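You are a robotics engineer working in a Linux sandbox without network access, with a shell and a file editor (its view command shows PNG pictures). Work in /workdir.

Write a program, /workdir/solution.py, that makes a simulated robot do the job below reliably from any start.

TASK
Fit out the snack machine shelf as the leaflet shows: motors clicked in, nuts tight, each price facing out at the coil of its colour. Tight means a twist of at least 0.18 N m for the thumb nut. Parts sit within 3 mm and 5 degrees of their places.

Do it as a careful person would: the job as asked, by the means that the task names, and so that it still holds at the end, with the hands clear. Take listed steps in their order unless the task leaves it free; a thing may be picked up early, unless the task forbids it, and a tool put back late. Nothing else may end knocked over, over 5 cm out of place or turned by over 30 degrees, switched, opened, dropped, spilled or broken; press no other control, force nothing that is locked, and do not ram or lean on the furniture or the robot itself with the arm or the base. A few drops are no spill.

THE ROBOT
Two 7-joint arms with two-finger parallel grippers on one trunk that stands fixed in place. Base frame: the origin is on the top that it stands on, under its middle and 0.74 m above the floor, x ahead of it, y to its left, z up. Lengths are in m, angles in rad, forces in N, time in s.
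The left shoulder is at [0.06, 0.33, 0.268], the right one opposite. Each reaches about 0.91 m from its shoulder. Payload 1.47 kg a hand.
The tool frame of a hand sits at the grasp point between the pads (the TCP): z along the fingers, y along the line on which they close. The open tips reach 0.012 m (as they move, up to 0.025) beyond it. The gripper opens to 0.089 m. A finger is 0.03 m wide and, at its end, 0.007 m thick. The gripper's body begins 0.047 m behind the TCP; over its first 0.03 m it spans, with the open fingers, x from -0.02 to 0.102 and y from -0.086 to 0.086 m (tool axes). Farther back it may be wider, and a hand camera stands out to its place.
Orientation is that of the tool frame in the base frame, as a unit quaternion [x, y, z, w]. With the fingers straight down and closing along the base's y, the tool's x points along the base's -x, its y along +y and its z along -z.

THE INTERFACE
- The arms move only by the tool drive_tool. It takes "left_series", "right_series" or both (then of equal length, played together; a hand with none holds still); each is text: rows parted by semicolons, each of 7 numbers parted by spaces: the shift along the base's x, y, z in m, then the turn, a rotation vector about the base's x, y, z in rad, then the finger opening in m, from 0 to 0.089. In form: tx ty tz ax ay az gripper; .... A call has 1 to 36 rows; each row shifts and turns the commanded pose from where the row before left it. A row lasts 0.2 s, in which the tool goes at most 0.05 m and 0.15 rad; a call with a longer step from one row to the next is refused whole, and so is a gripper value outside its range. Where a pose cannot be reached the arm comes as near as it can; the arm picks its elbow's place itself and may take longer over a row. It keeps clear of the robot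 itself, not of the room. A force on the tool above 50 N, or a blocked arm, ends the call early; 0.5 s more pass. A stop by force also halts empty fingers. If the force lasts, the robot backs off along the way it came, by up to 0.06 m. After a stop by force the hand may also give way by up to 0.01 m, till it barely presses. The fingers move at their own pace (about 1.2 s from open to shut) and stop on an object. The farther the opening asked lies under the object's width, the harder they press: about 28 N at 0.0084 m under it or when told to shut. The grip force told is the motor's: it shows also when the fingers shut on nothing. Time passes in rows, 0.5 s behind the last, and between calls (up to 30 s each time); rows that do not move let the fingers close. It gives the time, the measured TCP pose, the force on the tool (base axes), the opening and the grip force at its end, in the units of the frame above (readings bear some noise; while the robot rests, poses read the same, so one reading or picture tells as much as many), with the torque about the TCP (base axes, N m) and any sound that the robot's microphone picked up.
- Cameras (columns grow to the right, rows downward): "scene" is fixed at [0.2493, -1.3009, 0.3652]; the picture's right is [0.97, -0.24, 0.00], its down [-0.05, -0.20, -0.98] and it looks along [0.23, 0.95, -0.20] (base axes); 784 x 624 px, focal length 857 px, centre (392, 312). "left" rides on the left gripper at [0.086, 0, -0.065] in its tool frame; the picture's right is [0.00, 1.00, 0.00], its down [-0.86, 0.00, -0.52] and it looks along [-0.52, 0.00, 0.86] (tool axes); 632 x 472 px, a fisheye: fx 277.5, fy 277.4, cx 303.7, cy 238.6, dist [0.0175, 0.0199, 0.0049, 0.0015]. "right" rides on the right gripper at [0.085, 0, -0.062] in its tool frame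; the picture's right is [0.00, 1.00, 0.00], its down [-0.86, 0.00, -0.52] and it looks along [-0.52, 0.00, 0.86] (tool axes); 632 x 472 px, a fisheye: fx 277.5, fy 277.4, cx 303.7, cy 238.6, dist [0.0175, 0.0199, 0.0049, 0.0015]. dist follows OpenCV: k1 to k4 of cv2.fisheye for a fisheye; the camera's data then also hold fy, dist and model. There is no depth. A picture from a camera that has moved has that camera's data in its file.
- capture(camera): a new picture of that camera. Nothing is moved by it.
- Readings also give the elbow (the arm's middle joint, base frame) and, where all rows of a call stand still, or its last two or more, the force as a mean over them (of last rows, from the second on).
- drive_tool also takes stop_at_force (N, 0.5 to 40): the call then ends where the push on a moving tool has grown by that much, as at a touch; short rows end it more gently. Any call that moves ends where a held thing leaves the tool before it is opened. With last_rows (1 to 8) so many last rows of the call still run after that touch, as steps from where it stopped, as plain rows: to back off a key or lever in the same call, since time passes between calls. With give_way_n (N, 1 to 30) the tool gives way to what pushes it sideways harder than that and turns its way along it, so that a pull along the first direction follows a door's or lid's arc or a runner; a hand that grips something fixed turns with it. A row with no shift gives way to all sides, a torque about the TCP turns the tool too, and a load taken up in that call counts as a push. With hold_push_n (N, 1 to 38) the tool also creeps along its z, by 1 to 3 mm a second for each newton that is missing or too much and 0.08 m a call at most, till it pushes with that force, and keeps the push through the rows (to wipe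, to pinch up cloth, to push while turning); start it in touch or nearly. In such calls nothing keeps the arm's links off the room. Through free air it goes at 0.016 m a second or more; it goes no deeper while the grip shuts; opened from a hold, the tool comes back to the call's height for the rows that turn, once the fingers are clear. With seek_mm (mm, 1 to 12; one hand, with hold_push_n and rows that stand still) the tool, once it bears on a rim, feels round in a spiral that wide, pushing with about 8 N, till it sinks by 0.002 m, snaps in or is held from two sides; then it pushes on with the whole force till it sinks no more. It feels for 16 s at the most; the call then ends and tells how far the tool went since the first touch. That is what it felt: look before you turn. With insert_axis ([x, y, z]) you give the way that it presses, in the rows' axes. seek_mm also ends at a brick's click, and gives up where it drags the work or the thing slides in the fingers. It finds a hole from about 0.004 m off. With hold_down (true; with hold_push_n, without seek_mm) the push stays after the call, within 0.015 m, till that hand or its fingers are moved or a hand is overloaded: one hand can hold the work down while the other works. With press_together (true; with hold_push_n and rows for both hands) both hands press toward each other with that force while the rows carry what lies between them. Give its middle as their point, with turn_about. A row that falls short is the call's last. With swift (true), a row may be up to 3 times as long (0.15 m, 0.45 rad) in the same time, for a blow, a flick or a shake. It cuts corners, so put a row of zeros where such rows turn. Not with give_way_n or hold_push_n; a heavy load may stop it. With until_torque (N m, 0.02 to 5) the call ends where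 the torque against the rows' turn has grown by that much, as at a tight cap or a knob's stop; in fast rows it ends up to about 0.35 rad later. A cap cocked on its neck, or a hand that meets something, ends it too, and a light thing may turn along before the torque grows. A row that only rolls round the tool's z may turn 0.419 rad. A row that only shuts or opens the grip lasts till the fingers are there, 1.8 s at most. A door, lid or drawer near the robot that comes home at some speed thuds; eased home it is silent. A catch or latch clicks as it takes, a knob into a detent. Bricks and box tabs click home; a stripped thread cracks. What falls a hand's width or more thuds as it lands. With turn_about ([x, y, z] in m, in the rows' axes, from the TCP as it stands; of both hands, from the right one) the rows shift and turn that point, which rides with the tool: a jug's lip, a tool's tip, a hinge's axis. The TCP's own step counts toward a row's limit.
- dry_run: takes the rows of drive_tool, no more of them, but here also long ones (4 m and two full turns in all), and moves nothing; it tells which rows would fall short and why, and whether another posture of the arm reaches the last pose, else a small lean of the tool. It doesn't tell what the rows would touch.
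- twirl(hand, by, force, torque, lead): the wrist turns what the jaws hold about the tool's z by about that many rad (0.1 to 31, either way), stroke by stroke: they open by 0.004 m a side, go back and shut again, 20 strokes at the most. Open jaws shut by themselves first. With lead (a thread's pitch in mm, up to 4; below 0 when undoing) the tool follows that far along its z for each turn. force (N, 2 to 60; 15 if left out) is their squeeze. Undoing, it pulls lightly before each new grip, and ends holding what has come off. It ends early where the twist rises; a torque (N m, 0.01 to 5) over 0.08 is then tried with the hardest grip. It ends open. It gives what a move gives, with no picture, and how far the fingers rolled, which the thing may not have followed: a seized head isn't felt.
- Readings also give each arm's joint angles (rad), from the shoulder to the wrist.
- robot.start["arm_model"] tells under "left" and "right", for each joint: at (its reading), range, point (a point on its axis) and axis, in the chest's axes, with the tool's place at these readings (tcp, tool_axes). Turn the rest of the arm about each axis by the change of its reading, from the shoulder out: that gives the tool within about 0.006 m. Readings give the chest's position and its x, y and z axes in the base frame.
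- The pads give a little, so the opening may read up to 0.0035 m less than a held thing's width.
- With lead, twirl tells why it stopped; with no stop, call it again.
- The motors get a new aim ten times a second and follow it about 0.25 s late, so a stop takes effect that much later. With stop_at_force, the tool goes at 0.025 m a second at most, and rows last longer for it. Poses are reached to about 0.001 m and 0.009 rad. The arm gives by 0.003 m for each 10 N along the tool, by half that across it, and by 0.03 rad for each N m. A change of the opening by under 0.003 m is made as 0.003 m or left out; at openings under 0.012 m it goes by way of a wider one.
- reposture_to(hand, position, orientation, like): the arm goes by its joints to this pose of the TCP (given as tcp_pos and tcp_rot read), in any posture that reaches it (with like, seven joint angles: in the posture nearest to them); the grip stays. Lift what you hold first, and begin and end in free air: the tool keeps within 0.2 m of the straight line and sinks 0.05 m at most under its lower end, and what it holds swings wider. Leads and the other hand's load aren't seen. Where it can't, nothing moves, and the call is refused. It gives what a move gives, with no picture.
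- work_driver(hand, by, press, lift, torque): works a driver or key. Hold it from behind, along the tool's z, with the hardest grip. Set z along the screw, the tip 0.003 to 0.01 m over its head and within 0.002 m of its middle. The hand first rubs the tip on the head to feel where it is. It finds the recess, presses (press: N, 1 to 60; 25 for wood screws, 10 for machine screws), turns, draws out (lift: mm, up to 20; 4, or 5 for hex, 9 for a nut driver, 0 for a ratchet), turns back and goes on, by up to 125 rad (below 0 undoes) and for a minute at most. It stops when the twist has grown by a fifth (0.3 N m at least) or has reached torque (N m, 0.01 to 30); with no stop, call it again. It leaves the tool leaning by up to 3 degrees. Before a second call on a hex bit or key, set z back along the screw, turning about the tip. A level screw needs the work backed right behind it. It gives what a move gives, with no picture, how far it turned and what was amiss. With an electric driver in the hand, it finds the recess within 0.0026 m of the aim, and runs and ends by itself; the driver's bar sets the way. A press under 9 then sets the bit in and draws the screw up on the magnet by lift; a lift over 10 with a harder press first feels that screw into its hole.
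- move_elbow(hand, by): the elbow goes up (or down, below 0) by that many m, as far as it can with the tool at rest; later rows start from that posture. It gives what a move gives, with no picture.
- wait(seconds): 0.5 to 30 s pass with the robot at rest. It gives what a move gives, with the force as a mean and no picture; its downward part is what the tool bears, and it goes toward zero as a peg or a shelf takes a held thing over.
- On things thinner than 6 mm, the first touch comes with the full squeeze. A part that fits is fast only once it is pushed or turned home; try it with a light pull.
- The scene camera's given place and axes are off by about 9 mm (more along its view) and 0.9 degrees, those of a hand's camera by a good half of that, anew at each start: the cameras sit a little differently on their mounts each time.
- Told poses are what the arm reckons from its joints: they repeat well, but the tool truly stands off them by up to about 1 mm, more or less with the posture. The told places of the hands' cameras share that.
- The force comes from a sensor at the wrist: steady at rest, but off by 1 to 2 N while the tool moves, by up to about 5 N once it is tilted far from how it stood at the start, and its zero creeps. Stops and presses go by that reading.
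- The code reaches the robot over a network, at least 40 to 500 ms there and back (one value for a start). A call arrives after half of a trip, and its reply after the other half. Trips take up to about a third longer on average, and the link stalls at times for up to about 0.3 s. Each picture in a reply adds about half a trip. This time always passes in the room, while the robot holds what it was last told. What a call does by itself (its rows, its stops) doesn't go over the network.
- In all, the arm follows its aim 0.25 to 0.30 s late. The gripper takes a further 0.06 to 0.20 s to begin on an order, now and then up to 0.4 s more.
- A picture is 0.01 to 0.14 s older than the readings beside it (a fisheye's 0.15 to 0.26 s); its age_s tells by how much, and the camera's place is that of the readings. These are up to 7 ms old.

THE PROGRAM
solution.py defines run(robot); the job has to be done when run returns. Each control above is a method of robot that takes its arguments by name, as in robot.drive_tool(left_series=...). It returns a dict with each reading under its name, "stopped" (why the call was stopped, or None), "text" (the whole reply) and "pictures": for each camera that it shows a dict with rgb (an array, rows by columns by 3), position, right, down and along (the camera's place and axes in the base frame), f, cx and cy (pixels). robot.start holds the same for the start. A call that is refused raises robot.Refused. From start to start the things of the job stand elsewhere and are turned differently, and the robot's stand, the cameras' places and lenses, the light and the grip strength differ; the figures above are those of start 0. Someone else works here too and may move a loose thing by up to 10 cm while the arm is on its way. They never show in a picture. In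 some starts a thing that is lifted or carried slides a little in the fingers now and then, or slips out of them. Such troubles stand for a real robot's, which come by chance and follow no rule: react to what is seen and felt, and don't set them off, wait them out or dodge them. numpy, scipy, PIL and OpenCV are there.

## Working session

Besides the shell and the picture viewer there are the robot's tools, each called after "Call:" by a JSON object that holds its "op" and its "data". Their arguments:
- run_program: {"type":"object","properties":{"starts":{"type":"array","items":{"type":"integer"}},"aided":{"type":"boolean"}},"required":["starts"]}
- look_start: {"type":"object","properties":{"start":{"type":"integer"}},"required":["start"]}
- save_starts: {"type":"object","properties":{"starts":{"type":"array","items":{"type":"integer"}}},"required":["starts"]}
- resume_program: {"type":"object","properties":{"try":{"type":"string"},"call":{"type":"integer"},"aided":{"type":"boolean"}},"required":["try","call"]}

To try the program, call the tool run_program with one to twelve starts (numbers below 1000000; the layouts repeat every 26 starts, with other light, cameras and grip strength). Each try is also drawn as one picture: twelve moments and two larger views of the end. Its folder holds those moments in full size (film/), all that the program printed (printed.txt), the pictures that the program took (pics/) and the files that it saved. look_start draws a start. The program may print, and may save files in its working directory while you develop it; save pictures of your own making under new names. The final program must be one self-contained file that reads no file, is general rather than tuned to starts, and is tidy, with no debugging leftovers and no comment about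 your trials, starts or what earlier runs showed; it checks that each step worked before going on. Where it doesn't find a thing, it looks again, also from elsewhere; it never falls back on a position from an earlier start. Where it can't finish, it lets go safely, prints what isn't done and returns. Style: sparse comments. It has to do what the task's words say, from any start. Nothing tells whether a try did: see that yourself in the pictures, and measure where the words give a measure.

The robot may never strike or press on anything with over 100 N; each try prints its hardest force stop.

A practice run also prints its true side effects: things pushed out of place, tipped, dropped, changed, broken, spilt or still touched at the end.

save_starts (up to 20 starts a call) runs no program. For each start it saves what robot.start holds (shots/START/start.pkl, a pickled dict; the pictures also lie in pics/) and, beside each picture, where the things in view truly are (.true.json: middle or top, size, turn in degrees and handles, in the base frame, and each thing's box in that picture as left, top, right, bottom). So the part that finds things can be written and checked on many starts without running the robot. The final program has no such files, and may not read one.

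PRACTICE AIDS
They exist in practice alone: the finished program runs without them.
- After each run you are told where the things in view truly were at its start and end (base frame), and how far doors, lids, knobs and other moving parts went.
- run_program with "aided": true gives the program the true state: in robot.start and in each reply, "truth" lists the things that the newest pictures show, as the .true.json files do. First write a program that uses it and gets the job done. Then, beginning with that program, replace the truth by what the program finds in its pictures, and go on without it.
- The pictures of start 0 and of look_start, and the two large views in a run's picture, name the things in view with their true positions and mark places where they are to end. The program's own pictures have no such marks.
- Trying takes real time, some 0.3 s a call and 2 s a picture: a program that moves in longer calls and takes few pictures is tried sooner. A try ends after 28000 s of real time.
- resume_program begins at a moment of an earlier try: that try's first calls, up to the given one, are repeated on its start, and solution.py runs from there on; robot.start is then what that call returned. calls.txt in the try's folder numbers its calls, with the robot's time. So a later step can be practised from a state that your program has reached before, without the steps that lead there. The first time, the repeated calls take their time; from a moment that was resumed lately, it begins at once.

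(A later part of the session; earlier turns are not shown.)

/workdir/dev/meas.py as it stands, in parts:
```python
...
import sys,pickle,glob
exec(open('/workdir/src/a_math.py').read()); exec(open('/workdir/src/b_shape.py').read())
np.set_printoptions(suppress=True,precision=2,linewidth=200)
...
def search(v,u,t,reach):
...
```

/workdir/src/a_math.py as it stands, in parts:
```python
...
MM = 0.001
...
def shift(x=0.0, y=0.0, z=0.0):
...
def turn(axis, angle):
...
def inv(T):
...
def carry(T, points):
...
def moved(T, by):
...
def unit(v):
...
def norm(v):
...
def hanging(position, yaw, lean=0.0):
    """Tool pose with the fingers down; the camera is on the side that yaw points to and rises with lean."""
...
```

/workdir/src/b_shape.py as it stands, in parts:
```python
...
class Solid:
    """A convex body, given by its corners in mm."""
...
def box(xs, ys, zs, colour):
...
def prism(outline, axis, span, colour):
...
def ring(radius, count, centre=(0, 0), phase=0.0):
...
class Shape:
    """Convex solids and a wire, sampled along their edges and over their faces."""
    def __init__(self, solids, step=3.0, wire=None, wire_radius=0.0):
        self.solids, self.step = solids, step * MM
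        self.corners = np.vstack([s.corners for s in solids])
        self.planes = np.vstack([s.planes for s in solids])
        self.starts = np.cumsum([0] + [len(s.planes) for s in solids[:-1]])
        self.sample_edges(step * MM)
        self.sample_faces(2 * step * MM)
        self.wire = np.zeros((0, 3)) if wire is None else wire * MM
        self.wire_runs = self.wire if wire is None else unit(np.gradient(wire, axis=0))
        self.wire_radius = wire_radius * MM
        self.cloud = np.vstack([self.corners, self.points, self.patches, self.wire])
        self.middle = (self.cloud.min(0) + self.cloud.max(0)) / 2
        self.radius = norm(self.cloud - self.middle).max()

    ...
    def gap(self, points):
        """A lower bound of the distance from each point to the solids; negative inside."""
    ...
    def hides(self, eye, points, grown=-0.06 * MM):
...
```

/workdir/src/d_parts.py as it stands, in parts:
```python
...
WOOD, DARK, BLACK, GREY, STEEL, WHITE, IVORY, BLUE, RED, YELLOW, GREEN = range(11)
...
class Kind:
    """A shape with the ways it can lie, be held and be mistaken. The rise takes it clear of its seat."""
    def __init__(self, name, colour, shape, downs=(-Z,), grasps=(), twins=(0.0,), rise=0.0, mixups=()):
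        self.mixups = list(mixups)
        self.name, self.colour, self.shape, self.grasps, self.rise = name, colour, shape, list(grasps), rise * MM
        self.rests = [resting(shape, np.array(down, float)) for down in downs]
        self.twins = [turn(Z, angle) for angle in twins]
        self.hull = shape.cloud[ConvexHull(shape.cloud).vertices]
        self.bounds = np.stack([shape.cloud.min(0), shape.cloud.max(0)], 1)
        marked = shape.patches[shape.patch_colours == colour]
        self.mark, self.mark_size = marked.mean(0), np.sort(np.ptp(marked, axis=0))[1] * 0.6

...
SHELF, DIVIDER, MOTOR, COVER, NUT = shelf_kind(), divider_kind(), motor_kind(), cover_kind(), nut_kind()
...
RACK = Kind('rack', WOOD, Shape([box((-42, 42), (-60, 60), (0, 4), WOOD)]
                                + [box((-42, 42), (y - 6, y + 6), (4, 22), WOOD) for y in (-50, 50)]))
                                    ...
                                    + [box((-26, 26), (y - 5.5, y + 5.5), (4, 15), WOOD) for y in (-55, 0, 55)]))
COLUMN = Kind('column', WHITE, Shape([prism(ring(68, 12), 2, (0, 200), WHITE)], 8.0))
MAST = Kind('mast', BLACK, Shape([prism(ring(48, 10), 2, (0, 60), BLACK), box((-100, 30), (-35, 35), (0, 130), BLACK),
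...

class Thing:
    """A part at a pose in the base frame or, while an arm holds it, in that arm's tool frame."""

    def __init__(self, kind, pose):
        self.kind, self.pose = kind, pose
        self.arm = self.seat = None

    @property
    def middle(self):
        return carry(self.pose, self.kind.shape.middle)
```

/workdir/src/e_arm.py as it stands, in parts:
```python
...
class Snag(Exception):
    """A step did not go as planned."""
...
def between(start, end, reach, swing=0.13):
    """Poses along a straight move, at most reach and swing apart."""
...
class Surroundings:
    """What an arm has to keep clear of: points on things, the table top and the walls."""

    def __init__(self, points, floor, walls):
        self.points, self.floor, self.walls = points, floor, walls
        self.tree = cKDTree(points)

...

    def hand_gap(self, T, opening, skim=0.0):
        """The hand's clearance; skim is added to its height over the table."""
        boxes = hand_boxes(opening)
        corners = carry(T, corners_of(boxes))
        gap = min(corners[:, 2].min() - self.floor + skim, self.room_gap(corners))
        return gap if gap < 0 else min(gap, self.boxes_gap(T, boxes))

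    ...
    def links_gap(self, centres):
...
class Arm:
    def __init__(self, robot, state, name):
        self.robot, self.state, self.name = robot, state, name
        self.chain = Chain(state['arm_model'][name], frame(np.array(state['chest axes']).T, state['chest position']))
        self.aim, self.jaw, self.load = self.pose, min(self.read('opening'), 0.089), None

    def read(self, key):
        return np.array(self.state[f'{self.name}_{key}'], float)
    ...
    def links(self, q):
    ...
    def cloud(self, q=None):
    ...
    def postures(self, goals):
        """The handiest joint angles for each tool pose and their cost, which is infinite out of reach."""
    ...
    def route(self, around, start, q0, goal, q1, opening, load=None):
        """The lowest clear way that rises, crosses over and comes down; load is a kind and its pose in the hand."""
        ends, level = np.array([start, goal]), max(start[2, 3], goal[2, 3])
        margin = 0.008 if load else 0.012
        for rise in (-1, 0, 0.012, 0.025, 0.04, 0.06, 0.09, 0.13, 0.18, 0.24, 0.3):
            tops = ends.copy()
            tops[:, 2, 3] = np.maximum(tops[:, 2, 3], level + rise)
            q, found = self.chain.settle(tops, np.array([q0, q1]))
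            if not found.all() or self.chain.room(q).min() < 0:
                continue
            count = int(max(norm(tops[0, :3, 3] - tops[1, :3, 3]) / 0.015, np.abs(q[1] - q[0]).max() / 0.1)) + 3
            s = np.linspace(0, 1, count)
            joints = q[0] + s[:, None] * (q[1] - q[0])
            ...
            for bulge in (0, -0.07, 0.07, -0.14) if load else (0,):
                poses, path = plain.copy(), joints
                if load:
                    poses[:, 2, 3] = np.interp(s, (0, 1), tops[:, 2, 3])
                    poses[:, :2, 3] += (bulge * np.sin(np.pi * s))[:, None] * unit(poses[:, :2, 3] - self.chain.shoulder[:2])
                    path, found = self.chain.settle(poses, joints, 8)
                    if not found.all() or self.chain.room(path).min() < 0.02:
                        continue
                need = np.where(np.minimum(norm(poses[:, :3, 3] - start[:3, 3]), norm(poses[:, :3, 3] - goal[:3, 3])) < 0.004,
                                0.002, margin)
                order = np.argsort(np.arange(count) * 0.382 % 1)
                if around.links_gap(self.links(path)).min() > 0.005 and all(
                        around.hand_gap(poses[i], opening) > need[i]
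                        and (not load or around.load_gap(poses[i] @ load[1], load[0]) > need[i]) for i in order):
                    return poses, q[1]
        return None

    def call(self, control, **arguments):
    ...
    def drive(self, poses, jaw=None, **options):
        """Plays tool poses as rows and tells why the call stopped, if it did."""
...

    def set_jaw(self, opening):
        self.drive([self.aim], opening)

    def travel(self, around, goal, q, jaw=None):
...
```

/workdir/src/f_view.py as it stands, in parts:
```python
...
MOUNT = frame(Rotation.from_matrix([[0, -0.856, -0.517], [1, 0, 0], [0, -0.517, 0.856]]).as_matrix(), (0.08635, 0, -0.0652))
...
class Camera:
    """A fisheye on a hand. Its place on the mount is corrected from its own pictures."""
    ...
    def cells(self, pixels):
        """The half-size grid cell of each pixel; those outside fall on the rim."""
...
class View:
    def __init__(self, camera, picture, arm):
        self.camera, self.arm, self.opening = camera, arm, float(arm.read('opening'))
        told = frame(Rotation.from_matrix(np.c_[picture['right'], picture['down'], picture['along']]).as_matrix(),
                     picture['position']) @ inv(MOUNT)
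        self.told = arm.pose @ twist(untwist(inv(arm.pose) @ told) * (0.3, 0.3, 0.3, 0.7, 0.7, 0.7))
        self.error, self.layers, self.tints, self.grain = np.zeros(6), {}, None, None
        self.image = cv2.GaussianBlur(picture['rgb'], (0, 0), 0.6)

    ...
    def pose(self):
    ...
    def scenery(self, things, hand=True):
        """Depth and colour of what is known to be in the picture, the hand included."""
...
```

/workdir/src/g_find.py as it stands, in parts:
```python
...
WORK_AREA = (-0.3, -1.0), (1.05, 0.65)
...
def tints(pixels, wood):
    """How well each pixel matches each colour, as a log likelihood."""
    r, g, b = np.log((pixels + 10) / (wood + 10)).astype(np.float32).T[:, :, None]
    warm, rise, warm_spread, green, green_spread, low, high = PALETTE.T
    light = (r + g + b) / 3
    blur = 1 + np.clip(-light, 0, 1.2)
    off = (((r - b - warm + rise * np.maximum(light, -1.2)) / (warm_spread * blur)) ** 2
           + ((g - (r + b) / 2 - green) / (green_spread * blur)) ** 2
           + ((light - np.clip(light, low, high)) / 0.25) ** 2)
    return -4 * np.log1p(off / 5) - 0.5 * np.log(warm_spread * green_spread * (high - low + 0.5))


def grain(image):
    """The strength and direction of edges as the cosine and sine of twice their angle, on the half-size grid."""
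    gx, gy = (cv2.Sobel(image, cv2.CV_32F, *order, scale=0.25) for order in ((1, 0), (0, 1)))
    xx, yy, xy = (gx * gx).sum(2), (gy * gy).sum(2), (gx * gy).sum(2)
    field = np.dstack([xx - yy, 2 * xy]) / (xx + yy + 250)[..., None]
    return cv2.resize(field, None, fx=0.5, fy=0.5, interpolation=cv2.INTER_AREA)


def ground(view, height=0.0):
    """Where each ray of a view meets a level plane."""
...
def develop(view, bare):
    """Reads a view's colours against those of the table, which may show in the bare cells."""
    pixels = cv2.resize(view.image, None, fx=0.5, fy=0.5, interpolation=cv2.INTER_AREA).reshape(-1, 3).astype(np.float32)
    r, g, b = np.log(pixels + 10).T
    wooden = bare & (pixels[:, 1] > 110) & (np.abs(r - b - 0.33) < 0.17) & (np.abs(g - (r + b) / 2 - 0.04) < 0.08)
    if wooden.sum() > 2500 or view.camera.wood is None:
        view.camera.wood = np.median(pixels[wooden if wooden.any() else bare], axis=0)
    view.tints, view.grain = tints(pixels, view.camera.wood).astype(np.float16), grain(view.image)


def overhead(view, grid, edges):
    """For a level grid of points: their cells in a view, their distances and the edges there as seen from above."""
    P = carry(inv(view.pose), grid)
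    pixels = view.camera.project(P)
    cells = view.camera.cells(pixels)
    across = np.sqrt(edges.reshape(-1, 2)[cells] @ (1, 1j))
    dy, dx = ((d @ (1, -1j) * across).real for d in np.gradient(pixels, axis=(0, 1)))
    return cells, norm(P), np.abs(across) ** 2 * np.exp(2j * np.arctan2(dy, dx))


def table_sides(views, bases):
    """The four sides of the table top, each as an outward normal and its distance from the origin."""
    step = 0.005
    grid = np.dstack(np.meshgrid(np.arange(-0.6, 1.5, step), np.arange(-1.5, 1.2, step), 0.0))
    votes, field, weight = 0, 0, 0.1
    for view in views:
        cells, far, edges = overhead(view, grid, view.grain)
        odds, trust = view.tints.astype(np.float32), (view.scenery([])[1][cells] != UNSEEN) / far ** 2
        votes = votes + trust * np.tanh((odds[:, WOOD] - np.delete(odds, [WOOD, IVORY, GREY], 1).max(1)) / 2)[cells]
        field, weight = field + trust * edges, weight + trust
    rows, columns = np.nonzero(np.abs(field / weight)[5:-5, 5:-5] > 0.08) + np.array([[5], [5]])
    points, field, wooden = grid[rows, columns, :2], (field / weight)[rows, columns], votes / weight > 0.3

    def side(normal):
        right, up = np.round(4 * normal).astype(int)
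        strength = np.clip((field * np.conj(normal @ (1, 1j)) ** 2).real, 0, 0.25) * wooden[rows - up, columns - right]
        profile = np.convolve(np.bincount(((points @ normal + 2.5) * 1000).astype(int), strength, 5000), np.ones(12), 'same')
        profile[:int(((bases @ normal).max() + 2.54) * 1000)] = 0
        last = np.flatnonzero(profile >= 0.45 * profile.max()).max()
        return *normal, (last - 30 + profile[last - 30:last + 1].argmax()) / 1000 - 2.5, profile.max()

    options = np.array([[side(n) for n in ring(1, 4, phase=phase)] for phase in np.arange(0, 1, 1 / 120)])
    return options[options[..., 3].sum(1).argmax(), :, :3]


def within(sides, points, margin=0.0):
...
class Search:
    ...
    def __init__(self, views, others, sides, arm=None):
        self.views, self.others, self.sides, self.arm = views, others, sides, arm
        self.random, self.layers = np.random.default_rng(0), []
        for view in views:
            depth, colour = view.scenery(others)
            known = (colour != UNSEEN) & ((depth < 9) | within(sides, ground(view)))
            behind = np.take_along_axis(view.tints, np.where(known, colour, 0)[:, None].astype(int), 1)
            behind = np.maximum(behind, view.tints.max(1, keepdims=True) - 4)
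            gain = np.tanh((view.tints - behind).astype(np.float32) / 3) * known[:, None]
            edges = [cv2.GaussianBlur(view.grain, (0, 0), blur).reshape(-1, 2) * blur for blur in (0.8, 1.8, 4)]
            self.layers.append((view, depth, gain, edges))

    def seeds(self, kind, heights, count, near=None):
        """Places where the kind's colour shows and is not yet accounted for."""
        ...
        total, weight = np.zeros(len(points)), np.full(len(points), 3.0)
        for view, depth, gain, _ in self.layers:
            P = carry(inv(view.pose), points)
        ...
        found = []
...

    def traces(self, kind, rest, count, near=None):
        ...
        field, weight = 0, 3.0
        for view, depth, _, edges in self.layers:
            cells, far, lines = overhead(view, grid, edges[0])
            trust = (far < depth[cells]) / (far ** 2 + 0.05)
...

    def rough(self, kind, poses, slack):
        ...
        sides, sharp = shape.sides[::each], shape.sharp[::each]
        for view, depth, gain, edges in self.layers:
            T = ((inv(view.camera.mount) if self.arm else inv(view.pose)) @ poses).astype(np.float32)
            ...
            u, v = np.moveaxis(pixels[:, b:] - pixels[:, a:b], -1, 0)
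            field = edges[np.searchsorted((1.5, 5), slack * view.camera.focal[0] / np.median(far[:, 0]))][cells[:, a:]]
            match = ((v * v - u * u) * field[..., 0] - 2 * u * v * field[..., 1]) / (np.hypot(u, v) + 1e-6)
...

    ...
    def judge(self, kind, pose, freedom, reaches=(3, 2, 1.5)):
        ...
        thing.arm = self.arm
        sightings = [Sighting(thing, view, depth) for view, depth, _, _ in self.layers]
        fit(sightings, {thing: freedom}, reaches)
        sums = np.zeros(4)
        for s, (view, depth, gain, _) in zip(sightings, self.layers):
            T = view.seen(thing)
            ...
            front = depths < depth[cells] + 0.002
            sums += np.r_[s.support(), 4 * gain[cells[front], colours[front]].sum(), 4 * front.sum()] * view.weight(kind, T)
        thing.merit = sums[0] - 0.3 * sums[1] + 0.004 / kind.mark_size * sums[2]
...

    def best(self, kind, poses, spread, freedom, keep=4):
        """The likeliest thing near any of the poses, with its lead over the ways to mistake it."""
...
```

```bash
cd /workdir && cat dev/x0.py dev/x1.py dev/x2.py; ls runs/013_start20 runs/012_start20; cut -c1-260 runs/013_start20/printed.txt | tail -32; cut -c1-200 runs/012_start20/printed.txt | tail -30
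```

```text
np.set_printoptions(suppress=True,linewidth=200,precision=2)
def tip(op): return (11.5+np.sqrt(55**2-(op/2-9)**2)-42.04)
def P(x,y,a,z=0): return shift(0,0,z*MM)@planar(x*MM,y*MM,np.radians(a))
def G(x,y,ztip,yaw,op,lean=0): return hanging(np.array([x,y,ztip])*MM,np.radians(yaw),lean)@shift(0,0,-tip(op)*MM)
SH=P(368.53,-100.4,-90.04)
up=lambda T,d:moved(T,(0,0,d*MM))
PARK={'left':hanging((.3,.47,.33),0),'right':hanging((.28,-.55,.33),0)}
class X_(Dev):
    def show(s,h,d,tag=''):
        extra={k:v for k,v in d.items() if not k.startswith(("left","right","chest","stopped")) and k not in('text','pictures','truth','stopped','time')}
        print('  ',tag,'t=%.1f'%d['time'],(d.get("stopped") or "")[:60],"shelf xyz",(carry(inv(SH),d[h+'_tcp_pos'])*1000).round(1),'F',d[h+'_wrist_force'],'M',d[h+'_moment'],'op',d[h+'_opening'],d[h+'_grip_force'],extra)
    def to(s,h,Gl,g=None,step=.03,tag='',**k):
        T=s.T(h); dp=Gl[:3,3]-T[:3,3]; dr=Rotation.from_matrix(Gl[:3,:3]@T[:3,:3].T).as_rotvec(); g=s.g[h] if g is None else g
        n=int(min(36,max(1,np.ceil(norm(dp)/step),np.ceil(norm(dr)/.1))))
        d=s.rows(h,[[*dp/n,*dr/n,g]]*n,**k); s.show(h,d,tag); return d
    def jaw(s,h,g): d=s.grip(h,g*MM); s.show(h,d,'jaw'); return d
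    def truth(s,h,names):
        d=s.r.capture(camera=h)
        for t in d['truth']:
            if any(n in t['name'] for n in names): print('    T',t['name'],t['centre'],'in shelf',(carry(inv(SH),t['centre'])*1000).round(1),t['yaw'],t['tilt'],t['foot_top_z'])
def tail(d): print('   |',[l for l in d['text'].split('\n') if not l.startswith(('left','right_','chest','time','right joints'))])
def motor_in(b,h,M,x,mode,yaw=0):
    g=G(0,0,45.5,yaw,24)
    b.jaw(h,44); b.rep(h,up(M@g,60)); b.to(h,M@g); b.jaw(h,0); b.to(h,up(M@g,110))
    goal=SH@P(x,107,0,5.8)@g
    b.rep(h,up(goal,110)); b.to(h,up(goal,40)); b.to(h,up(goal,36)); b.cap(h,'m_hover%d'%x)
    d=b.to(h,up(goal,-3),step=.003,tag='down',stop_at_force=5); tail(d)
    if mode==0:
        for f in(8,15,25,35):
            d=b.to(h,up(b.T(h),-16),step=.002,tag='press',stop_at_force=f); tail(d)
    else:
        for f in(15,38):
            d=b.rows(h,[[0]*7]*8,hold_push_n=f); b.show(h,d,'hold'); tail(d)
    b.cap(h,'m_down%d'%x); b.jaw(h,34); b.to(h,up(goal,100)); b.truth(h,['motor','shelf'])
def stand(b,h,near,spot):
    t=min([t for t in b.r.capture(camera=h)['truth'] if t['name']=='coil motor'],key=lambda t:norm(np.array(t['centre'][:2])-near)); print(t)
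    M=planar(*t['centre'][:2],np.radians(t['yaw']))@shift(0,.0285,.027)@turn(X,np.pi/2)
    g=G(0,-8,28,-90,40,np.radians(62))
    b.jaw(h,64); b.rep(h,up(M@g,70)); b.cap(h,'l_pre'); b.to(h,M@g); b.jaw(h,0); b.cap(h,'l_grasp'); b.to(h,up(M@g,100))
    b.rep(h,up(spot@g,90)); b.to(h,up(spot@g,8)); b.cap(h,'l_hover'); b.to(h,up(spot@g,-3),step=.003,stop_at_force=3); b.jaw(h,60); b.to(h,up(spot@g,80)); b.truth(h,['motor'])


def coil_in(b,h,C,x,n,k,yaw):
    p=160/n; hx=np.degrees(np.arctan(p/(2*np.pi*25.5)))
    g=G(0,-4-(k+.5)*p,43,yaw+hx,4)
    b.jaw(h,9 if n==7 else 13); b.rep(h,up(C@g,70)); b.to(h,up(C@g,20)); b.cap(h,'c_pre%d'%n); b.to(h,C@g,step=.005,stop_at_force=3); b.jaw(h,0); b.cap(h,'c_grasp%d'%n); b.to(h,up(C@g,80),step=.015); b.cap(h,'c_up%d'%n)
    goal=SH@P(x,65.5,0,6)@g
    b.rep(h,up(goal,85)); b.to(h,up(goal,65)); b.cap(h,'c_hover%d'%n)
    d=b.to(h,up(goal,-3),step=.004,tag='down',stop_at_force=4); b.cap(h,'c_down%d'%n)
    b.jaw(h,9); b.to(h,up(goal,30),step=.01); b.to(h,up(goal,100)); b.truth(h,['%s snack'%{7:'green',5:'yellow',4:'red'}[n]])
def run(robot):
    b=X_(robot)
    b.rep('right',PARK['right']); h='left'
    coil_in(b,h,P(372.5,60.6,-96.2),72,7,2,0)
    coil_in(b,h,P(382.3,263.8,-85.8),0,5,1,0)
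    coil_in(b,h,P(528.9,193.6,175),-72,4,1,180)
    b.rep(h,PARK[h]); h='right'
    C=P(476.8,-449.7,-80.8); g=G(0,0,5,90,8)
    b.jaw(h,28); b.rep(h,up(C@g,60)); b.cap(h,'v_pre'); b.to(h,C@g); b.jaw(h,0); b.cap(h,'v_grasp'); b.to(h,up(C@g,100),step=.015)
    goal=SH@P(0,103.4,0,63.5)@g
    b.rep(h,up(goal,40)); b.to(h,up(goal,22)); b.to(h,up(goal,18)); b.cap(h,'v_hover'); b.to(h,up(goal,-3),step=.003,stop_at_force=4); b.cap(h,'v_down'); b.jaw(h,20); b.to(h,up(goal,60)); b.truth(h,['cover'])
    N=P(326,-540.9,0); g=G(0,0,7,0,26)
    b.jaw(h,46); b.rep(h,up(N@g,60)); b.cap(h,'n_pre'); b.to(h,N@g); b.jaw(h,0); b.cap(h,'n_grasp'); b.to(h,up(N@g,100),step=.015)
    goal=SH@P(36,103.4,-60,65.5)@g
    b.rep(h,up(goal,40)); b.to(h,up(goal,20)); b.to(h,up(goal,16)); b.cap(h,'n_hover'); b.to(h,up(goal,-3),step=.002,stop_at_force=3); b.cap(h,'n_down'); b.truth(h,['nut'])
def tail(d): print('   |',[l for l in d['text'].split('\n') if not l.startswith(('left','right_','chest','time','right joints'))])

def run(robot):
    b=X_(robot); h='right'
    for by in(6.3,31,31):
        d=robot.twirl(hand=h,by=by,force=20,torque=.25,lead=1.0); b.last.update(d); b.show(h,d,'twirl'); tail(d); print(b.q(h)); b.truth(h,['nut','shelf'])
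    b.cap(h,'n_tight'); b.g[h]=b.last[h+'_opening']
    b.to(h,up(b.T(h),50))
    for (x,y),lane in(((309.3,-386.6),72),((254.5,-387.6),0)):
        T=P(x,y,-88.9,5); g=G(0,0,19,0,5)
        b.jaw(h,24); b.rep(h,up(T@g,60)); b.cap(h,'t_pre'); b.to(h,T@g); b.jaw(h,0); b.cap(h,'t_grasp'); b.to(h,up(T@g,70),step=.015)
        goal=SH@P(lane,-118.9,0,9)@g
        b.rep(h,up(goal,70)); b.to(h,up(goal,20)); b.to(h,up(goal,16)); b.cap(h,'t_hover'); b.to(h,up(goal,-3),step=.003,stop_at_force=5); b.cap(h,'t_down'); b.jaw(h,12); b.to(h,up(goal,60)); b.truth(h,['tag'])
runs/012_start20:
c_down4.pkl
c_down5.pkl
c_down7.pkl
c_grasp4.pkl
c_grasp5.pkl
c_grasp7.pkl
c_hover4.pkl
c_hover5.pkl
c_hover7.pkl
c_pre4.pkl
c_pre5.pkl
c_pre7.pkl
c_up4.pkl
c_up5.pkl
c_up7.pkl
calls.txt
film
film.png
n_down.pkl
n_grasp.pkl
n_hover.pkl
n_pre.pkl
pics
printed.txt
solution.py
v_down.pkl
v_grasp.pkl
v_hover.pkl
v_pre.pkl

runs/013_start20:
calls.txt
film
film.png
n_tight.pkl
pics
printed.txt
solution.py
t_down.pkl
t_grasp.pkl
t_hover.pkl
t_pre.pkl
    T thumb nut [0.382, -0.484, 0.008] in shelf [383.6  13.7   8. ] 155.0 0 [0.0, 0.016]
    t=442.3  shelf xyz [ 35.6 103.3 145.7] F [-0.5, -0.6, 0.8] M [0.1, -0.1, 0.0] op 0.0372 0.2 {}
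   jaw t=443.6  shelf xyz [ 35.7 103.5 145.6] F [-0.5, -0.6, 0.9] M [0.1, -0.09, 0.0] op 0.0244 0.0 {}
rep right 2.3s None q [-0.22 -0.59  0.    2.94 -0.    0.79  1.33] dq [-0.02 -0.    0.02  0.    0.02  0.   -0.01] err [ 0.1  0.4 -0.2  4.3 -4.2  2.2]
    t=448.9  shelf xyz [286.2 -59.2  47.4] F [-0.7, -1.0, 0.7] M [0.15, -0.13, 0.01] op 0.0244 0.1 {}
   jaw t=450.6  shelf xyz [286.2 -59.5  47.3] F [-0.8, -0.7, 0.8] M [0.11, -0.14, 0.01] op 0.0048 26.6 {}
    t=454.0  shelf xyz [286.5 -58.3 118.8] F [-0.7, -0.9, 1.0] M [0.14, -0.12, -0.01] op 0.0048 26.7 {}
rep right 2.1s None q [ 0.69 -0.67  0.    2.94 -0.    0.87  2.27] dq [-0.04 -0.    0.04 -0.    0.04  0.   -0.03] err [-0.1  0.4 -0.1 -0.  -2.8  0.7]
    t=457.3  shelf xyz [  72.4 -118.6   72. ] F [-0.8, -0.2, 1.2] M [0.04, -0.13, 0.0] op 0.0048 27.2 {}
    t=458.3  shelf xyz [  72.6 -118.7   68.4] F [-0.8, -0.3, 0.8] M [0.06, -0.12, 0.0] op 0.0048 26.8 {}
    t=461.8 stopped in row 5 (right hand): the force on the tool changed shelf xyz [  72.1 -118.7   59.4] F [-0.6, -0.6, 1.0] M [0.09, -0.11, 0.0] op 0.0048 26.1 {}
   jaw t=465.2  shelf xyz [  71.3 -118.8   59.5] F [-0.6, -0.5, 1.0] M [0.09, -0.11, 0.0] op 0.012 0.0 {}
    t=466.4  shelf xyz [  72.9 -119.7  112.1] F [-0.4, -0.4, 1.1] M [0.07, -0.07, 0.0] op 0.012 0.1 {}
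    T red price tag [0.364, -0.385, 0.021] in shelf [284.6  -4.3  21. ] -89.0 0 [0.005, 0.037]
    T yellow price tag [0.254, -0.387, 0.021] in shelf [ 286.7 -114.3   21. ] -89.0 0 [0.005, 0.037]
    T green price tag [0.25, -0.172, 0.026] in shelf [  71.7 -118.5   26. ] -90.0 0 [0.01, 0.042]
    T price tag holder [0.309, -0.386, 0.008] in shelf [285.6 -59.3   8. ] -89.0 0 [0.0, 0.015]
   jaw t=468.2  shelf xyz [  72.9 -119.6  112. ] F [-0.5, -0.5, 1.0] M [0.08, -0.09, 0.01] op 0.0241 0.1 {}
rep right 2.1s None q [-0.29 -0.9   0.    3.09 -0.    0.95  1.26] dq [-0. -0. -0.  0.  0. -0. -0.] err [ 0.6  0.2 -0.   4.3 -1.4  2.2]
    t=473.4  shelf xyz [ 287.2 -114.1   48.3] F [-0.6, -0.3, 1.1] M [0.06, -0.1, 0.0] op 0.0241 0.0 {}
   jaw t=475.1  shelf xyz [ 287.2 -114.2   48.1] F [-0.9, -0.3, 1.1] M [0.05, -0.14, 0.01] op 0.0048 26.2 {}
    t=478.5  shelf xyz [ 287.  -113.   119.2] F [-0.5, -0.4, 1.0] M [0.06, -0.09, 0.0] op 0.0048 26.8 {}
rep right 2.6s None q [ 0.88 -0.43  0.    2.79 -0.    0.79  2.45] dq [-0.04 -0.    0.04 -0.    0.02  0.   -0.02] err [-0.1 -0.1 -0.6  2.8 -0.   2.1]
    t=482.3  shelf xyz [   1.  -119.5   71.6] F [-0.7, -0.2, 1.3] M [0.05, -0.11, 0.0] op 0.0048 26.7 {}
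    t=483.3  shelf xyz [  -0.9 -118.    68.2] F [-0.8, -0.7, 1.3] M [0.11, -0.13, 0.0] op 0.0048 26.3 {}
    t=487.4 stopped in row 7 (right hand): the force on the tool changed shelf xyz [  -0.1 -118.4   53. ] F [-1.0, -0.5, 1.5] M [0.09, -0.13, 0.01] op 0.0048 26.2 {}
   jaw t=490.2  shelf xyz [  -0.1 -118.3   52.9] F [-0.9, -0.6, 1.1] M [0.1, -0.15, 0.0] op 0.012 0.1 {}
    t=491.4  shelf xyz [  -0.  -119.6  111.9] F [-0.4, -0.3, 1.3] M [0.06, -0.09, -0.01] op 0.012 0.0 {}
    T red price tag [0.364, -0.385, 0.021] in shelf [284.6  -4.3  21. ] -89.0 0 [0.005, 0.037]
    T yellow price tag [0.25, -0.099, 0.026] in shelf [  -1.3 -118.5   26. ] -90.0 0 [0.01, 0.042]
    T green price tag [0.25, -0.172, 0.026] in shelf [  71.7 -118.5   26. ] -90.0 0 [0.01, 0.042]
    T price tag holder [0.309, -0.386, 0.008] in shelf [285.6 -59.3   8. ] -89.0 0 [0.0, 0.015]
rep left 4.0s None q [ 0.86  0.1   0.    2.14 -0.    0.91  2.67] dq [-0.05  0.    0.05 -0.   -0.    0.   -0.  ] err [-0.4  0.2 -0.7  2.8  0.3  3. ]
    t=197.4  shelf xyz [-71.5   1.  137.4] F [-0.1, 0.0, -0.9] M [0.0, 0.03, 0.0] op 0.004 25.7 {}
   down t=203.4 stopped in row 17 (left hand): the force on the tool changed shelf xyz [-73.    2.   72.8] F [-0.1, 0.9, 0.9] M [0.01, -0.02, 0.08] op 0.004 26.0 {}
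   jaw t=206.6  shelf xyz [-72.    1.1  72.6] F [-0.1, 0.1, -0.2] M [-0.03, 0.01, -0.01] op 0.0081 0.1 {}
    t=208.2  shelf xyz [-72.4   2.3 103.6] F [0.0, 0.1, 0.2] M [-0.02, 0.0, 0.0] op 0.0081 0.1 {}
    t=209.7  shelf xyz [-72.    0.7 172.5] F [0.0, -0.2, 0.1] M [0.02, 0.0, 0.0] op 0.0081 0.2 {}
    T red snack coil [0.366, -0.028, 0.034] in shelf [-72.4  -2.6  34. ] -91.0 0 [0.005, 0.062]
rep left 4.9s None q [-0.53 -0.69  0.    2.34 -0.    1.49 -0.53] dq [ 0.03  0.   -0.02 -0.   -0.01  0.    0.02] err [-0.1  0.1 -0.1 -2.  -2.  -2. ]
   jaw t=215.9  shelf xyz [449.6 -88.2 330. ] F [0.1, -0.1, 0.6] M [0.01, 0.01, 0.0] op 0.0283 0.2 {}
rep right 2.0s None q [-0.28  0.1   0.    2.36  0.    0.68 -0.44] dq [-0.06  0.    0.06 -0.   -0.01 -0.    0.01] err [-0.3 -0.1  0.2 -2.  -0.2  2.4]
    t=220.9  shelf xyz [349.3 108.1  28.5] F [-0.1, 0.1, 0.5] M [-0.01, -0.02, 0.01] op 0.0283 0.1 {}
   jaw t=222.6  shelf xyz [349.2 108.   28.5] F [-0.4, -0.3, 0.7] M [0.05, -0.04, 0.01] op 0.0081 28.2 {}
    t=226.4  shelf xyz [348.8 109.1 130. ] F [-0.1, 0.0, -0.5] M [0.0, -0.03, 0.0] op 0.0081 27.3 {}
rep right 2.2s None q [0.51 0.13 0.   2.18 0.   0.83 0.51] dq [-0.09  0.    0.09 -0.   -0.02 -0.    0.01] err [-0.1 -0.3 -0.2  2.  -0.  -0.7]
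    t=229.7  shelf xyz [  0.6 103.5 115. ] F [-0.2, -0.1, -0.6] M [0.02, -0.05, 0.01] op 0.0081 27.6 {}
    t=230.7  shelf xyz [ -0.5 103.5 110.1] F [-0.4, -0.2, -0.4] M [0.03, -0.06, 0.0] op 0.0081 27.6 {}
    t=233.9 stopped in row 4 (right hand): the force on the tool changed shelf xyz [ -0.7 103.1 104.7] F [-0.3, -0.3, -0.3] M [0.04, -0.06, 0.0] op 0.0081 27.6 {}
   jaw t=237.0  shelf xyz [ -0.8 103.2 104.8] F [-0.3, -0.3, 0.7] M [0.04, -0.06, 0.0] op 0.0204 0.2 {}
    t=238.2  shelf xyz [  1.2 103.1 152.6] F [-0.5, -0.2, 0.4] M [0.03, -0.06, 0.01] op 0.0204 0.0 {}
    T motor cover [0.473, -0.1, 0.075] in shelf [ -0.5 104.5  75. ] -90.0 0 [0.064, 0.085]
   jaw t=240.2  shelf xyz [  0.3 103.5 152.8] F [-0.3, -0.4, 0.4] M [0.06, -0.06, 0.0] op 0.0464 0.1 {}
rep right 3.1s None q [-0.67 -0.19  0.    2.69 -0.    0.64 -0.67] dq [ 0.03 -0.   -0.03 -0.   -0.01  0.    0.01] err [ 0.6 -0.2 -0.6 -2.   0.   0. ]
    t=247.2  shelf xyz [441.5 -43.2  30.9] F [-0.4, -0.2, 0.5] M [0.03, -0.05, 0.01] op 0.0464 0.0 {}
   jaw t=248.8  shelf xyz [441.4 -43.1  30.7] F [-0.4, -0.1, 0.6] M [0.0, -0.05, 0.01] op 0.0241 27.6 {}
    t=252.7  shelf xyz [439.8 -41.8 132.3] F [-0.3, 0.1, 0.5] M [-0.03, -0.07, 0.0] op 0.0241 27.4 {}
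rep right 5.1s None q [ 0.84  0.08 -0.4   2.24  0.04  0.83  3.03] dq [-0.03 -0.    0.03  0.   -0.   -0.    0.  ] err [-0.2  0.1 -0.8  2.4 -1.4  0.9]
    t=258.8  shelf xyz [ 37.2 103.4 116.3] F [-0.4, 0.2, 0.4] M [-0.03, -0.06, 0.0] op 0.0241 27.5 {}
    t=259.8  shelf xyz [ 35.2 103.2 112.7] F [-0.3, -0.3, 0.5] M [0.05, -0.05, 0.0] op 0.0241 28.1 {}
    t=263.6 stopped in row 7 (right hand): the force on the tool changed shelf xyz [ 35.6 103.8 103.6] F [-0.1, -0.1, 1.0] M [0.03, -0.04, 0.0] op 0.0241 28.1 {}
    T thumb nut [0.472, -0.136, 0.081] in shelf [ 35.5 103.5  81. ] -82.0 0 [0.073, 0.089]
```

```bash
cd /workdir && cut -c1-700 runs/013_start20/printed.txt | head -22; grep -h -i "left the tool\|snap" runs/0{09,10,11}*/printed.txt | cut -c1-420 | head -12; tail -5 runs/013_start20/calls.txt | cut -c1-200
```

```text
   twirl t=303.6  shelf xyz [ 36.4 102.8 100.8] F [-0.3, 0.2, 0.5] M [-0.03, -0.07, 0.0] op 0.036 0.0 {'fingers rolled': 6.301, 'strokes': 4}
   | ['fingers rolled: 6.301', 'strokes: 4']
[ 0.4   0.14  0.04  2.27  0.01  0.73 -0.09]
    T snack machine shelf [0.37, -0.1, 0.039] in shelf [-0.4  1.5 39. ] -90.0 0 [0.0, 0.077]
    T thumb nut [0.472, -0.136, 0.08] in shelf [ 35.5 103.5  80. ] -83.0 0 [0.072, 0.088]
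    T thumb nut [0.382, -0.484, 0.008] in shelf [383.6  13.7   8. ] 155.0 0 [0.0, 0.016]
   twirl t=369.9  shelf xyz [ 35.9 103.3  97. ] F [-0.8, -0.4, 0.6] M [0.05, -0.14, 0.0] op 0.0372 0.1 {'fingers rolled': 18.5, 'strokes': 7}
   | ['fingers rolled: 18.5', 'strokes: 7']
[ 0.47  0.14 -0.04  2.29  0.02  0.7   2.7 ]
    T snack machine shelf [0.37, -0.1, 0.039] in shelf [-0.4  1.5 39. ] -90.0 0 [0.0, 0.077]
    T thumb nut [0.472, -0.136, 0.077] in shelf [ 35.5 103.5  77. ] -63.0 0 [0.069, 0.085]
   twirl t=439.1 the twist at the wrist rose to the torque asked for shelf xyz [ 36.2 103.8  95.3] F [0.1, -2.2, 0.6] M [0.07, -0.07, -0.01] op 0.0368 0.2 {'fingers rolled': 13.003, 'strokes': 7}
   | ['fingers rolled: 13.003', 'strokes: 7', 'stopped: the twist at the wrist rose to the torque asked for']
[ 0.24  0.15  0.19  2.29 -0.03  0.7   0.17]
    T snack machine shelf [0.37, -0.1, 0.039] in shelf [-0.4  1.5 39. ] -90.0 0 [0.0, 0.077]
    T thumb nut [0.472, -0.136, 0.075] in shelf [ 35.5 103.5  75. ] -97.0 0 [0.067, 0.083]
    T thumb nut [0.382, -0.484, 0.008] in shelf [383.6  13.7   8. ] 155.0 0 [0.0, 0.016]
    t=442.3  shelf xyz [ 35.6 103.3 145.7] F [-0.5, -0.6, 0.8] M [0.1, -0.1, 0.0] op 0.0372 0.2 {}
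   jaw t=443.6  shelf xyz [ 35.7 103.5 145.6] F [-0.5, -0.6, 0.9] M [0.1, -0.09, 0.0] op 0.0244 0.0 {}
rep right 2.3s None q [-0.22 -0.59  0.    2.94 -0.    0.79  1.33] dq [-0.02 -0.    0.02  0.    0.02  0.   -0.01] err [ 0.1  0.4 -0.2  4.3 -4.2  2.2]
    t=448.9  shelf xyz [286.2 -59.2  47.4] F [-0.7, -1.0, 0.7] M [0.15, -0.13, 0.01] op 0.0244 0.1 {}
   jaw t=450.6  shelf xyz [286.2 -59.5  47.3] F [-0.8, -0.7, 0.8] M [0.11, -0.14, 0.01] op 0.0048 26.6 {}
   press t=99.8 stopped in row 7 (right hand): the force on the tool changed shelf xyz [  0.  107.5  76.2] F [-0.7, -0.2, 1.4] M [0.01, 0.0, -0.01] op 0.0241 27.9 {'heard': 'snap'}
   | ['heard: snap', "stopped in row 7 (right hand): the force on the tool changed by as much as was asked; the commanded pose now lies on the row's line, as far along as the tool got"]
    t=123.6 stopped in row 4 (right hand): the held thing left the tool; shelf xyz [159.1 138.1 139.6] F [-0.4, -0.4, 0.6] M [0.07, -0.03, 0.04] op 0.0032 1.7 {}
    t=311.5 stopped in row 4 (left hand): the held thing left the tool;  shelf xyz [-306.6  161.3  173.9] F [0.1, -0.1, 0.2] M [-0.02, 0.02, -0.01] op 0.0 2.9 {}
227 488.6 s wait
228 488.9 s capture
229 490.2 s drive_tool
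230 491.4 s drive_tool
231 491.7 s capture
```

```bash
cd /workdir && export OMP_NUM_THREADS=1 && python3 - <<'E'
p='/workdir/src/d_parts.py'; s=open(p).read()
a=s.index("COLUMN = Kind"); b=s.index("class Thing")
s=s[:a]+'''FULL_RACK = Kind('rack of dividers', GREY, Shape(RACK.shape.solids + [
    Solid(DIVIDER.shape.corners / MM + (x, 0, 8), GREY) for x in (-22, 22)]), mixups=[turn(Z, np.pi)])
COLUMN = Kind('column', WHITE, Shape([prism(ring(radius, 12), 2, zs, WHITE) for radius, zs in (
    (65, (0, 14)), (49, (14, 200)), (72, (200, 330)))] + [box((-95, -40), (-15, 15), (20, 60), WHITE)], 6.0))
MAST = Kind('mast', BLACK, Shape([
    prism(ring(47, 12), 2, (0, 60), BLACK), box((-128, 80), (-28, 28), (60, 116), BLACK),
    prism([(-24, 116), (24, 116), (-20, 800), (-130, 800)], 1, (-21, 21), BLACK)], 6.0))


'''+s[b:]
s=s.replace("        self.arm = self.seat = None\n","        self.arm = self.seat = None\n        self.lost, self.failures = False, {}\n")
s=s.replace("        self.mixups = list(mixups)\n","").replace("        self.twins = [turn(Z, angle) for angle in twins]\n","        self.twins, self.mixups = [turn(Z, angle) for angle in twins], list(mixups)\n")
open(p,'w').write(s)
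p='/workdir/src/b_shape.py'; s=open(p).read()
s=s.replace("self.cloud = np.vstack([self.corners, self.points, self.patches, self.wire])","""self.cloud = np.vstack([self.corners, self.points, self.patches] + [
            self.wire + sense * self.wire_radius * side for sense in (1, -1) for side in (Y, np.cross(self.wire_runs, Y))])""")
open(p,'w').write(s)
p='/workdir/src/f_view.py'; s=open(p).read()
s=s.replace("self.error, self.layers, self.tints, self.grain = np.zeros(6), {}, None, None","self.error, self.layers, self.tints, self.edges = np.zeros(6), {}, None, None")
open(p,'w').write(s)
p='/workdir/src/g_find.py'; s=open(p).read()
s=s.replace('''    return -4 * np.log1p(off / 5) - 0.5 * np.log(warm_spread * green_spread * (high - low + 0.5))
''','''    odds = -4 * np.log1p(off / 5) - 0.5 * np.log(warm_spread * green_spread * (high - low + 0.5))
    return np.clip(8 * (odds - odds.max(1, keepdims=True)), -127, 0).astype(np.int8)
''').replace('as a log likelihood."""','as eight times its log odds against the best."""')
s=s.replace('''    """The strength and direction of edges as the cosine and sine of twice their angle, on the half-size grid."""''','''    """The strength and direction of edges as the cosine and sine of twice their angle, sharp to blurred."""''')
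s=s.replace('''    return cv2.resize(field, None, fx=0.5, fy=0.5, interpolation=cv2.INTER_AREA)
''','''    field = cv2.resize(field, None, fx=0.5, fy=0.5, interpolation=cv2.INTER_AREA)
    return [(cv2.GaussianBlur(field, (0, 0), blur) * blur).reshape(-1, 2).astype(np.float16) for blur in (0.8, 1.8, 4)]
''')
s=s.replace("view.tints, view.grain = tints(pixels, view.camera.wood).astype(np.float16), grain(view.image)","view.tints, view.edges = tints(pixels, view.camera.wood), grain(view.image)")
s=s.replace("def overhead(view, grid, edges):","def overhead(view, grid):").replace("edges.reshape(-1, 2)[cells] @ (1, 1j)","view.edges[0][cells] @ (1, 1j)").replace("overhead(view, grid, view.grain)","overhead(view, grid)").replace("overhead(view, grid, edges[0])","overhead(view, grid)")
s=s.replace("odds, trust = view.tints.astype(np.float32),","odds, trust = view.tints / 8,").replace("np.abs(field / weight)[5:-5, 5:-5] > 0.08","np.abs(field / weight)[5:-5, 5:-5] > 0.05").replace(".real, 0, 0.25) * wooden",".real, 0, 0.16) * wooden")
a=s.index("            behind = np.take_along_axis"); b=s.index("    def seeds")
s=s[:a]+'''            behind = np.take_along_axis(view.tints, np.where(known, colour, 0)[:, None].astype(int), 1)
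            gain = np.tanh((view.tints - np.maximum(behind, -32)) / np.float32(24)) * known[:, None]
            self.layers.append((view, depth, gain.astype(np.float16)))

'''+s[b:]
s=s.replace("for view, depth, gain, _ in self.layers","for view, depth, gain in self.layers").replace("for view, depth, _, edges in self.layers","for view, depth, _ in self.layers").replace("for view, depth, gain, edges in self.layers","for view, depth, gain in self.layers").replace("for view, depth, _, _ in self.layers","for view, depth, _ in self.layers").replace("(view, depth, gain, _) in zip","(view, depth, gain) in zip")
s=s.replace("field = edges[np.searchsorted","field = view.edges[np.searchsorted").replace("4 * gain[cells[front], colours[front]].sum()","4 * gain[cells[front], colours[front]].sum(dtype=float)")
s=s.replace("view.tints - np.maximum(behind, -32)","view.tints - np.maximum(behind, -32).astype(np.float32)").replace("/ np.float32(24)","/ 24")
open(p,'w').write(s)

p='/workdir/src/e_arm.py'; s=open(p).read()
s=s.replace('''    def __init__(self, points, floor, walls):
        self.points, self.floor, self.walls = points, floor, walls
''','''    def __init__(self, points, column, floor, walls):
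        self.points, self.floor, self.walls = np.vstack([points, column]), floor, walls
''')
s=s.replace('''    def hand_gap(self, T, opening, skim=0.0):
        """The hand's clearance; skim is added to its height over the table."""
''','''    def hand_gap(self, T, opening):
''').replace("self.floor + skim","self.floor")
s=s.replace("        self.aim, self.jaw, self.load = self.pose, min(self.read('opening'), 0.089), None\n","        self.aim, self.jaw, self.load = self.pose, min(self.read('opening'), 0.089), None\n        self.column, self.camera = Thing(COLUMN, shift(*self.chain.shoulder[:2])), None\n")
s=s.replace("margin = 0.008 if load else 0.012","margin = 0.009 + 0.05 * load[0].shape.radius if load else 0.022")
s=s.replace('''                need = np.where(np.minimum(norm(poses[:, :3, 3] - start[:3, 3]), norm(poses[:, :3, 3] - goal[:3, 3])) < 0.004,
                                0.002, margin)
''','''                need = np.minimum(margin, 0.002 + 0.5 * norm(poses[:, None, :3, 3] - ends[:, :3, 3]).min(1))
''')
s=s.replace("for rise in (-1, 0, 0.012, 0.025, 0.04, 0.06, 0.09, 0.13, 0.18, 0.24, 0.3):","for rise in (-1, 0, 0.012, 0.025, 0.04, 0.055, 0.07, 0.09, 0.12, 0.16, 0.2, 0.25, 0.3):")
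s=s.replace('''    def set_jaw(self''','''    def feel(self, goal, force, reach=0.004):
        """Moves until it gets there or touches something, and tells whether it touched."""
        stopped = self.drive(between(self.aim, goal, reach), stop_at_force=force)
        if stopped and 'force' not in stopped:
            raise Snag(stopped)
        return bool(stopped)

    def set_jaw(self''')
open(p,'w').write(s)
E
cat > src/h_cell.py <<'E'


# ---------------------------------------------------------------- keeping track of the table

SURVEY = (('right', 0.36, -0.56, -38, 0.2, 0.089), ('left', 0.42, -0.02, -45, 0.5, 0.089),
          ('left', 0.16, -0.05, -75, 0.1, 0.089), ('left', 0.39, 0.12, -30, 0.1, 0.03), ('left', 0.3, 0.19, -40, -0.15, 0.089),
          ('right', 0.55, -0.52, -15, 0.5, 0.06), ('right', 0.53, -0.24, 10, 0.5, 0.03), ('right', 0.37, -0.12, 35, 0.2, 0.089))
SURVEY_HEIGHT, OVER_LEAFLET, OVER_PARTS = 0.32, 0.27, 0.075
TOUCH_UP = np.array([0.002, 0.002, 1e-5, 1e-4, 1e-4, 0.03])


def plausible(thing):
    return (thing is not None and thing.edge_share > 0.42 and thing.extent > 40
            and (thing.kind.colour == GREY or thing.colour_share > 0.05))


def certain(thing):
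    return plausible(thing) and thing.edge_share > 0.5 and thing.lead > max(30, 0.04 * thing.merit)


class Table:
    """The arms, what they have seen, and where things are taken to be."""

    def __init__(self, robot):
        self.robot, self.state = robot, dict(robot.start)
        self.arms = {name: Arm(robot, self.state, name) for name in ('left', 'right')}
        self.things = [Thing(MAST, np.eye(4))] + [arm.column for arm in self.arms.values()]
        self.parts, self.views, self.shelf, self.stocked = [], [], None, False
        self.sides = self.walls = np.zeros((0, 3))

    def other(self, arm):
        return next(a for a in self.arms.values() if a is not arm)

    def known(self, but=None):
        return [t for t in self.things if not t.lost and t is not but]

    def around(self, arm, but=None, idle_arm=True):
        clouds = [carry(t.pose, t.kind.shape.cloud) for t in self.known(but) if t.arm is None and t is not arm.column]
        if idle_arm:
            clouds.append(self.other(arm).cloud())
        unknown = not self.stocked or any(t.lost for t in self.parts)
        floor = OVER_LEAFLET if not len(self.walls) else OVER_PARTS if unknown else 0.0
        return Surroundings(np.vstack(clouds), carry(arm.column.pose, COLUMN.shape.cloud), floor, self.walls)

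    def go(self, arm, goal, jaw=None):
        q, cost = arm.postures([goal])
        if cost[0] == np.inf:
            raise Snag('out of reach')
        arm.travel(self.around(arm), goal, q[0], jaw)

    def make_way(self, arm, postures):
        """Folds the other arm away from where this one is about to go."""
        other, stops = self.other(arm), np.array([arm.joints, *postures])
        sweep = np.vstack([arm.cloud(q) for a, b in zip(stops, stops[1:]) for q in np.linspace(a, b, 7)])
        tree = cKDTree(np.vstack([sweep, sweep + 0.08 * Z]))

        def crowding(q):
            return np.exp(-tree.query(other.cloud(q))[0] / 0.025).sum()

        now = crowding(other.joints)
        if now < 0.3:
            return
        parks = [hanging((*(other.chain.shoulder[:2] + 0.27 * ring(1, 1, phase=angle / 2 / np.pi)[0]), 0.34), angle + side)
                 for angle in np.radians(range(-170, 180, 20)) for side in (-1.2, 0, 1.2)]
        around, (joints, costs) = self.around(other), other.postures(parks)
        costs = [crowding(q) + 0.05 * (cost + np.abs(q - other.joints).sum()) if cost < np.inf else cost
                 for q, cost in zip(joints, costs)]
        for i in np.argsort(costs):
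            if costs[i] > 0.8 * now:
                return
            if around.hand_gap(parks[i], 0.089) > 0.02 and other.route(around, other.aim, other.joints, parks[i], joints[i], 0.089):
                return other.travel(around, parks[i], joints[i])

    def snap(self, arm):
        arm.call('wait', seconds=0.5)
        picture = self.robot.capture(camera=arm.name)['pictures'][arm.name]
        arm.camera = arm.camera or Camera(picture)
        view = View(arm.camera, picture, arm)
        floor = ground(view)
        develop(view, (view.scenery(self.known())[0] == 9) & within(self.sides, floor) & (norm(floor - (0.35, -0.2)) < 0.6))
        self.views = self.views[-17:] + [view]
        return view

    def look(self, point, distance=0.2, facing=np.zeros(3), arm=None, jaw=0.089):
        """Takes a picture of a point from a new side, along the facing axis if it can."""
        seen = [unit(point - v.pose[:3, 3]) * min(1, 1.4 * distance / norm(point - v.pose[:3, 3]))
                for v in self.views if arm in (None, v.arm)]
        poses, merits = [], []
        for yaw, lean in itertools.product(np.arange(16) * np.pi / 8, (-0.35, -0.05, 0.3)):
            T = hanging((0, 0, 0), yaw, lean)
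            eye = T @ MOUNT @ turn(X, 0.15)
            poses.append(moved(T, point - eye[:3, 2] * distance - eye[:3, 3]))
            place = point - eye[:3, 2] * distance
            hidden = any(t.kind.shape.hides(carry(inv(t.pose), place), carry(inv(t.pose), [point - 0.06 * eye[:3, 2]]))[0]
                         for t in self.known() if t.arm is None)
            merits.append(6 * abs(eye[:3, 2] @ facing) - 10 * hidden
                          - sum(5 * (d @ d) * np.exp(-norm(unit(d) - eye[:3, 2]) ** 2 / 0.3) for d in seen))
        options = []
        for a in [arm] if arm else [a for a in self.arms.values() if not a.load]:
            joints, costs = a.postures(poses)
            costs += 0.15 * np.abs(joints - a.joints).max(1) + 2 * norm(a.aim[:3, 3] - point) - merits
            options += [(cost, a, T, q) for cost, T, q in zip(costs, poses, joints) if cost < np.inf]
        arounds = {a: self.around(a, idle_arm=False) for a in self.arms.values()}
        for _, a, T, q in sorted(options, key=lambda option: option[0]):
            if (arounds[a].hand_gap(T, 0.089) > 0.012 and arounds[a].links_gap(a.links(q))[0] > 0.015
                    and a.route(arounds[a], a.aim, a.joints, T, q, 0.089)):
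                self.make_way(a, [q])
                a.travel(self.around(a), T, q, jaw)
                return self.snap(a)
        if distance > 0.4:
            raise Snag('no place to look from')
        return self.look(point, distance + 0.06, facing, arm, jaw)

    def blind_spot(self, near):
        """The place on the table that has been seen worst, favouring those near a point."""
        points = np.dstack(np.meshgrid(*(np.arange(a, b, 0.03) for a, b in zip(*WORK_AREA)), 0.03)).reshape(-1, 3)
        reach = np.min([norm(points[:, :2] - arm.chain.shoulder[:2]) for arm in self.arms.values()], axis=0)
        free = np.all([t.kind.shape.gap(carry(inv(t.pose), points)) > 0.03 and_height(t, points) for t in []] or [True], axis=0)
        return points

    def locate(self, thing, near=None, looks=9):
        """Finds a lost thing, looking again from other sides until it is sure of it."""
        kind, found = thing.kind, None
        for attempt in range(looks + 1):
            if self.views:
                found = self.search(kind, near if attempt < 4 else None)
                if certain(found) or plausible(found) and attempt >= 4:
                    thing.pose, thing.lost = found.pose, False
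                    return
            if attempt < looks and plausible(found):
                self.look(found.middle, 0.14 + kind.shape.radius * 0.6, found.pose[:3, np.ptp(kind.bounds, axis=1).argmin()])
            elif attempt < looks:
                self.look(self.blind_spot(near), 0.25)
        raise Snag(f'cannot find the {kind.name}')
E
echo
```

```text
(no output)
```

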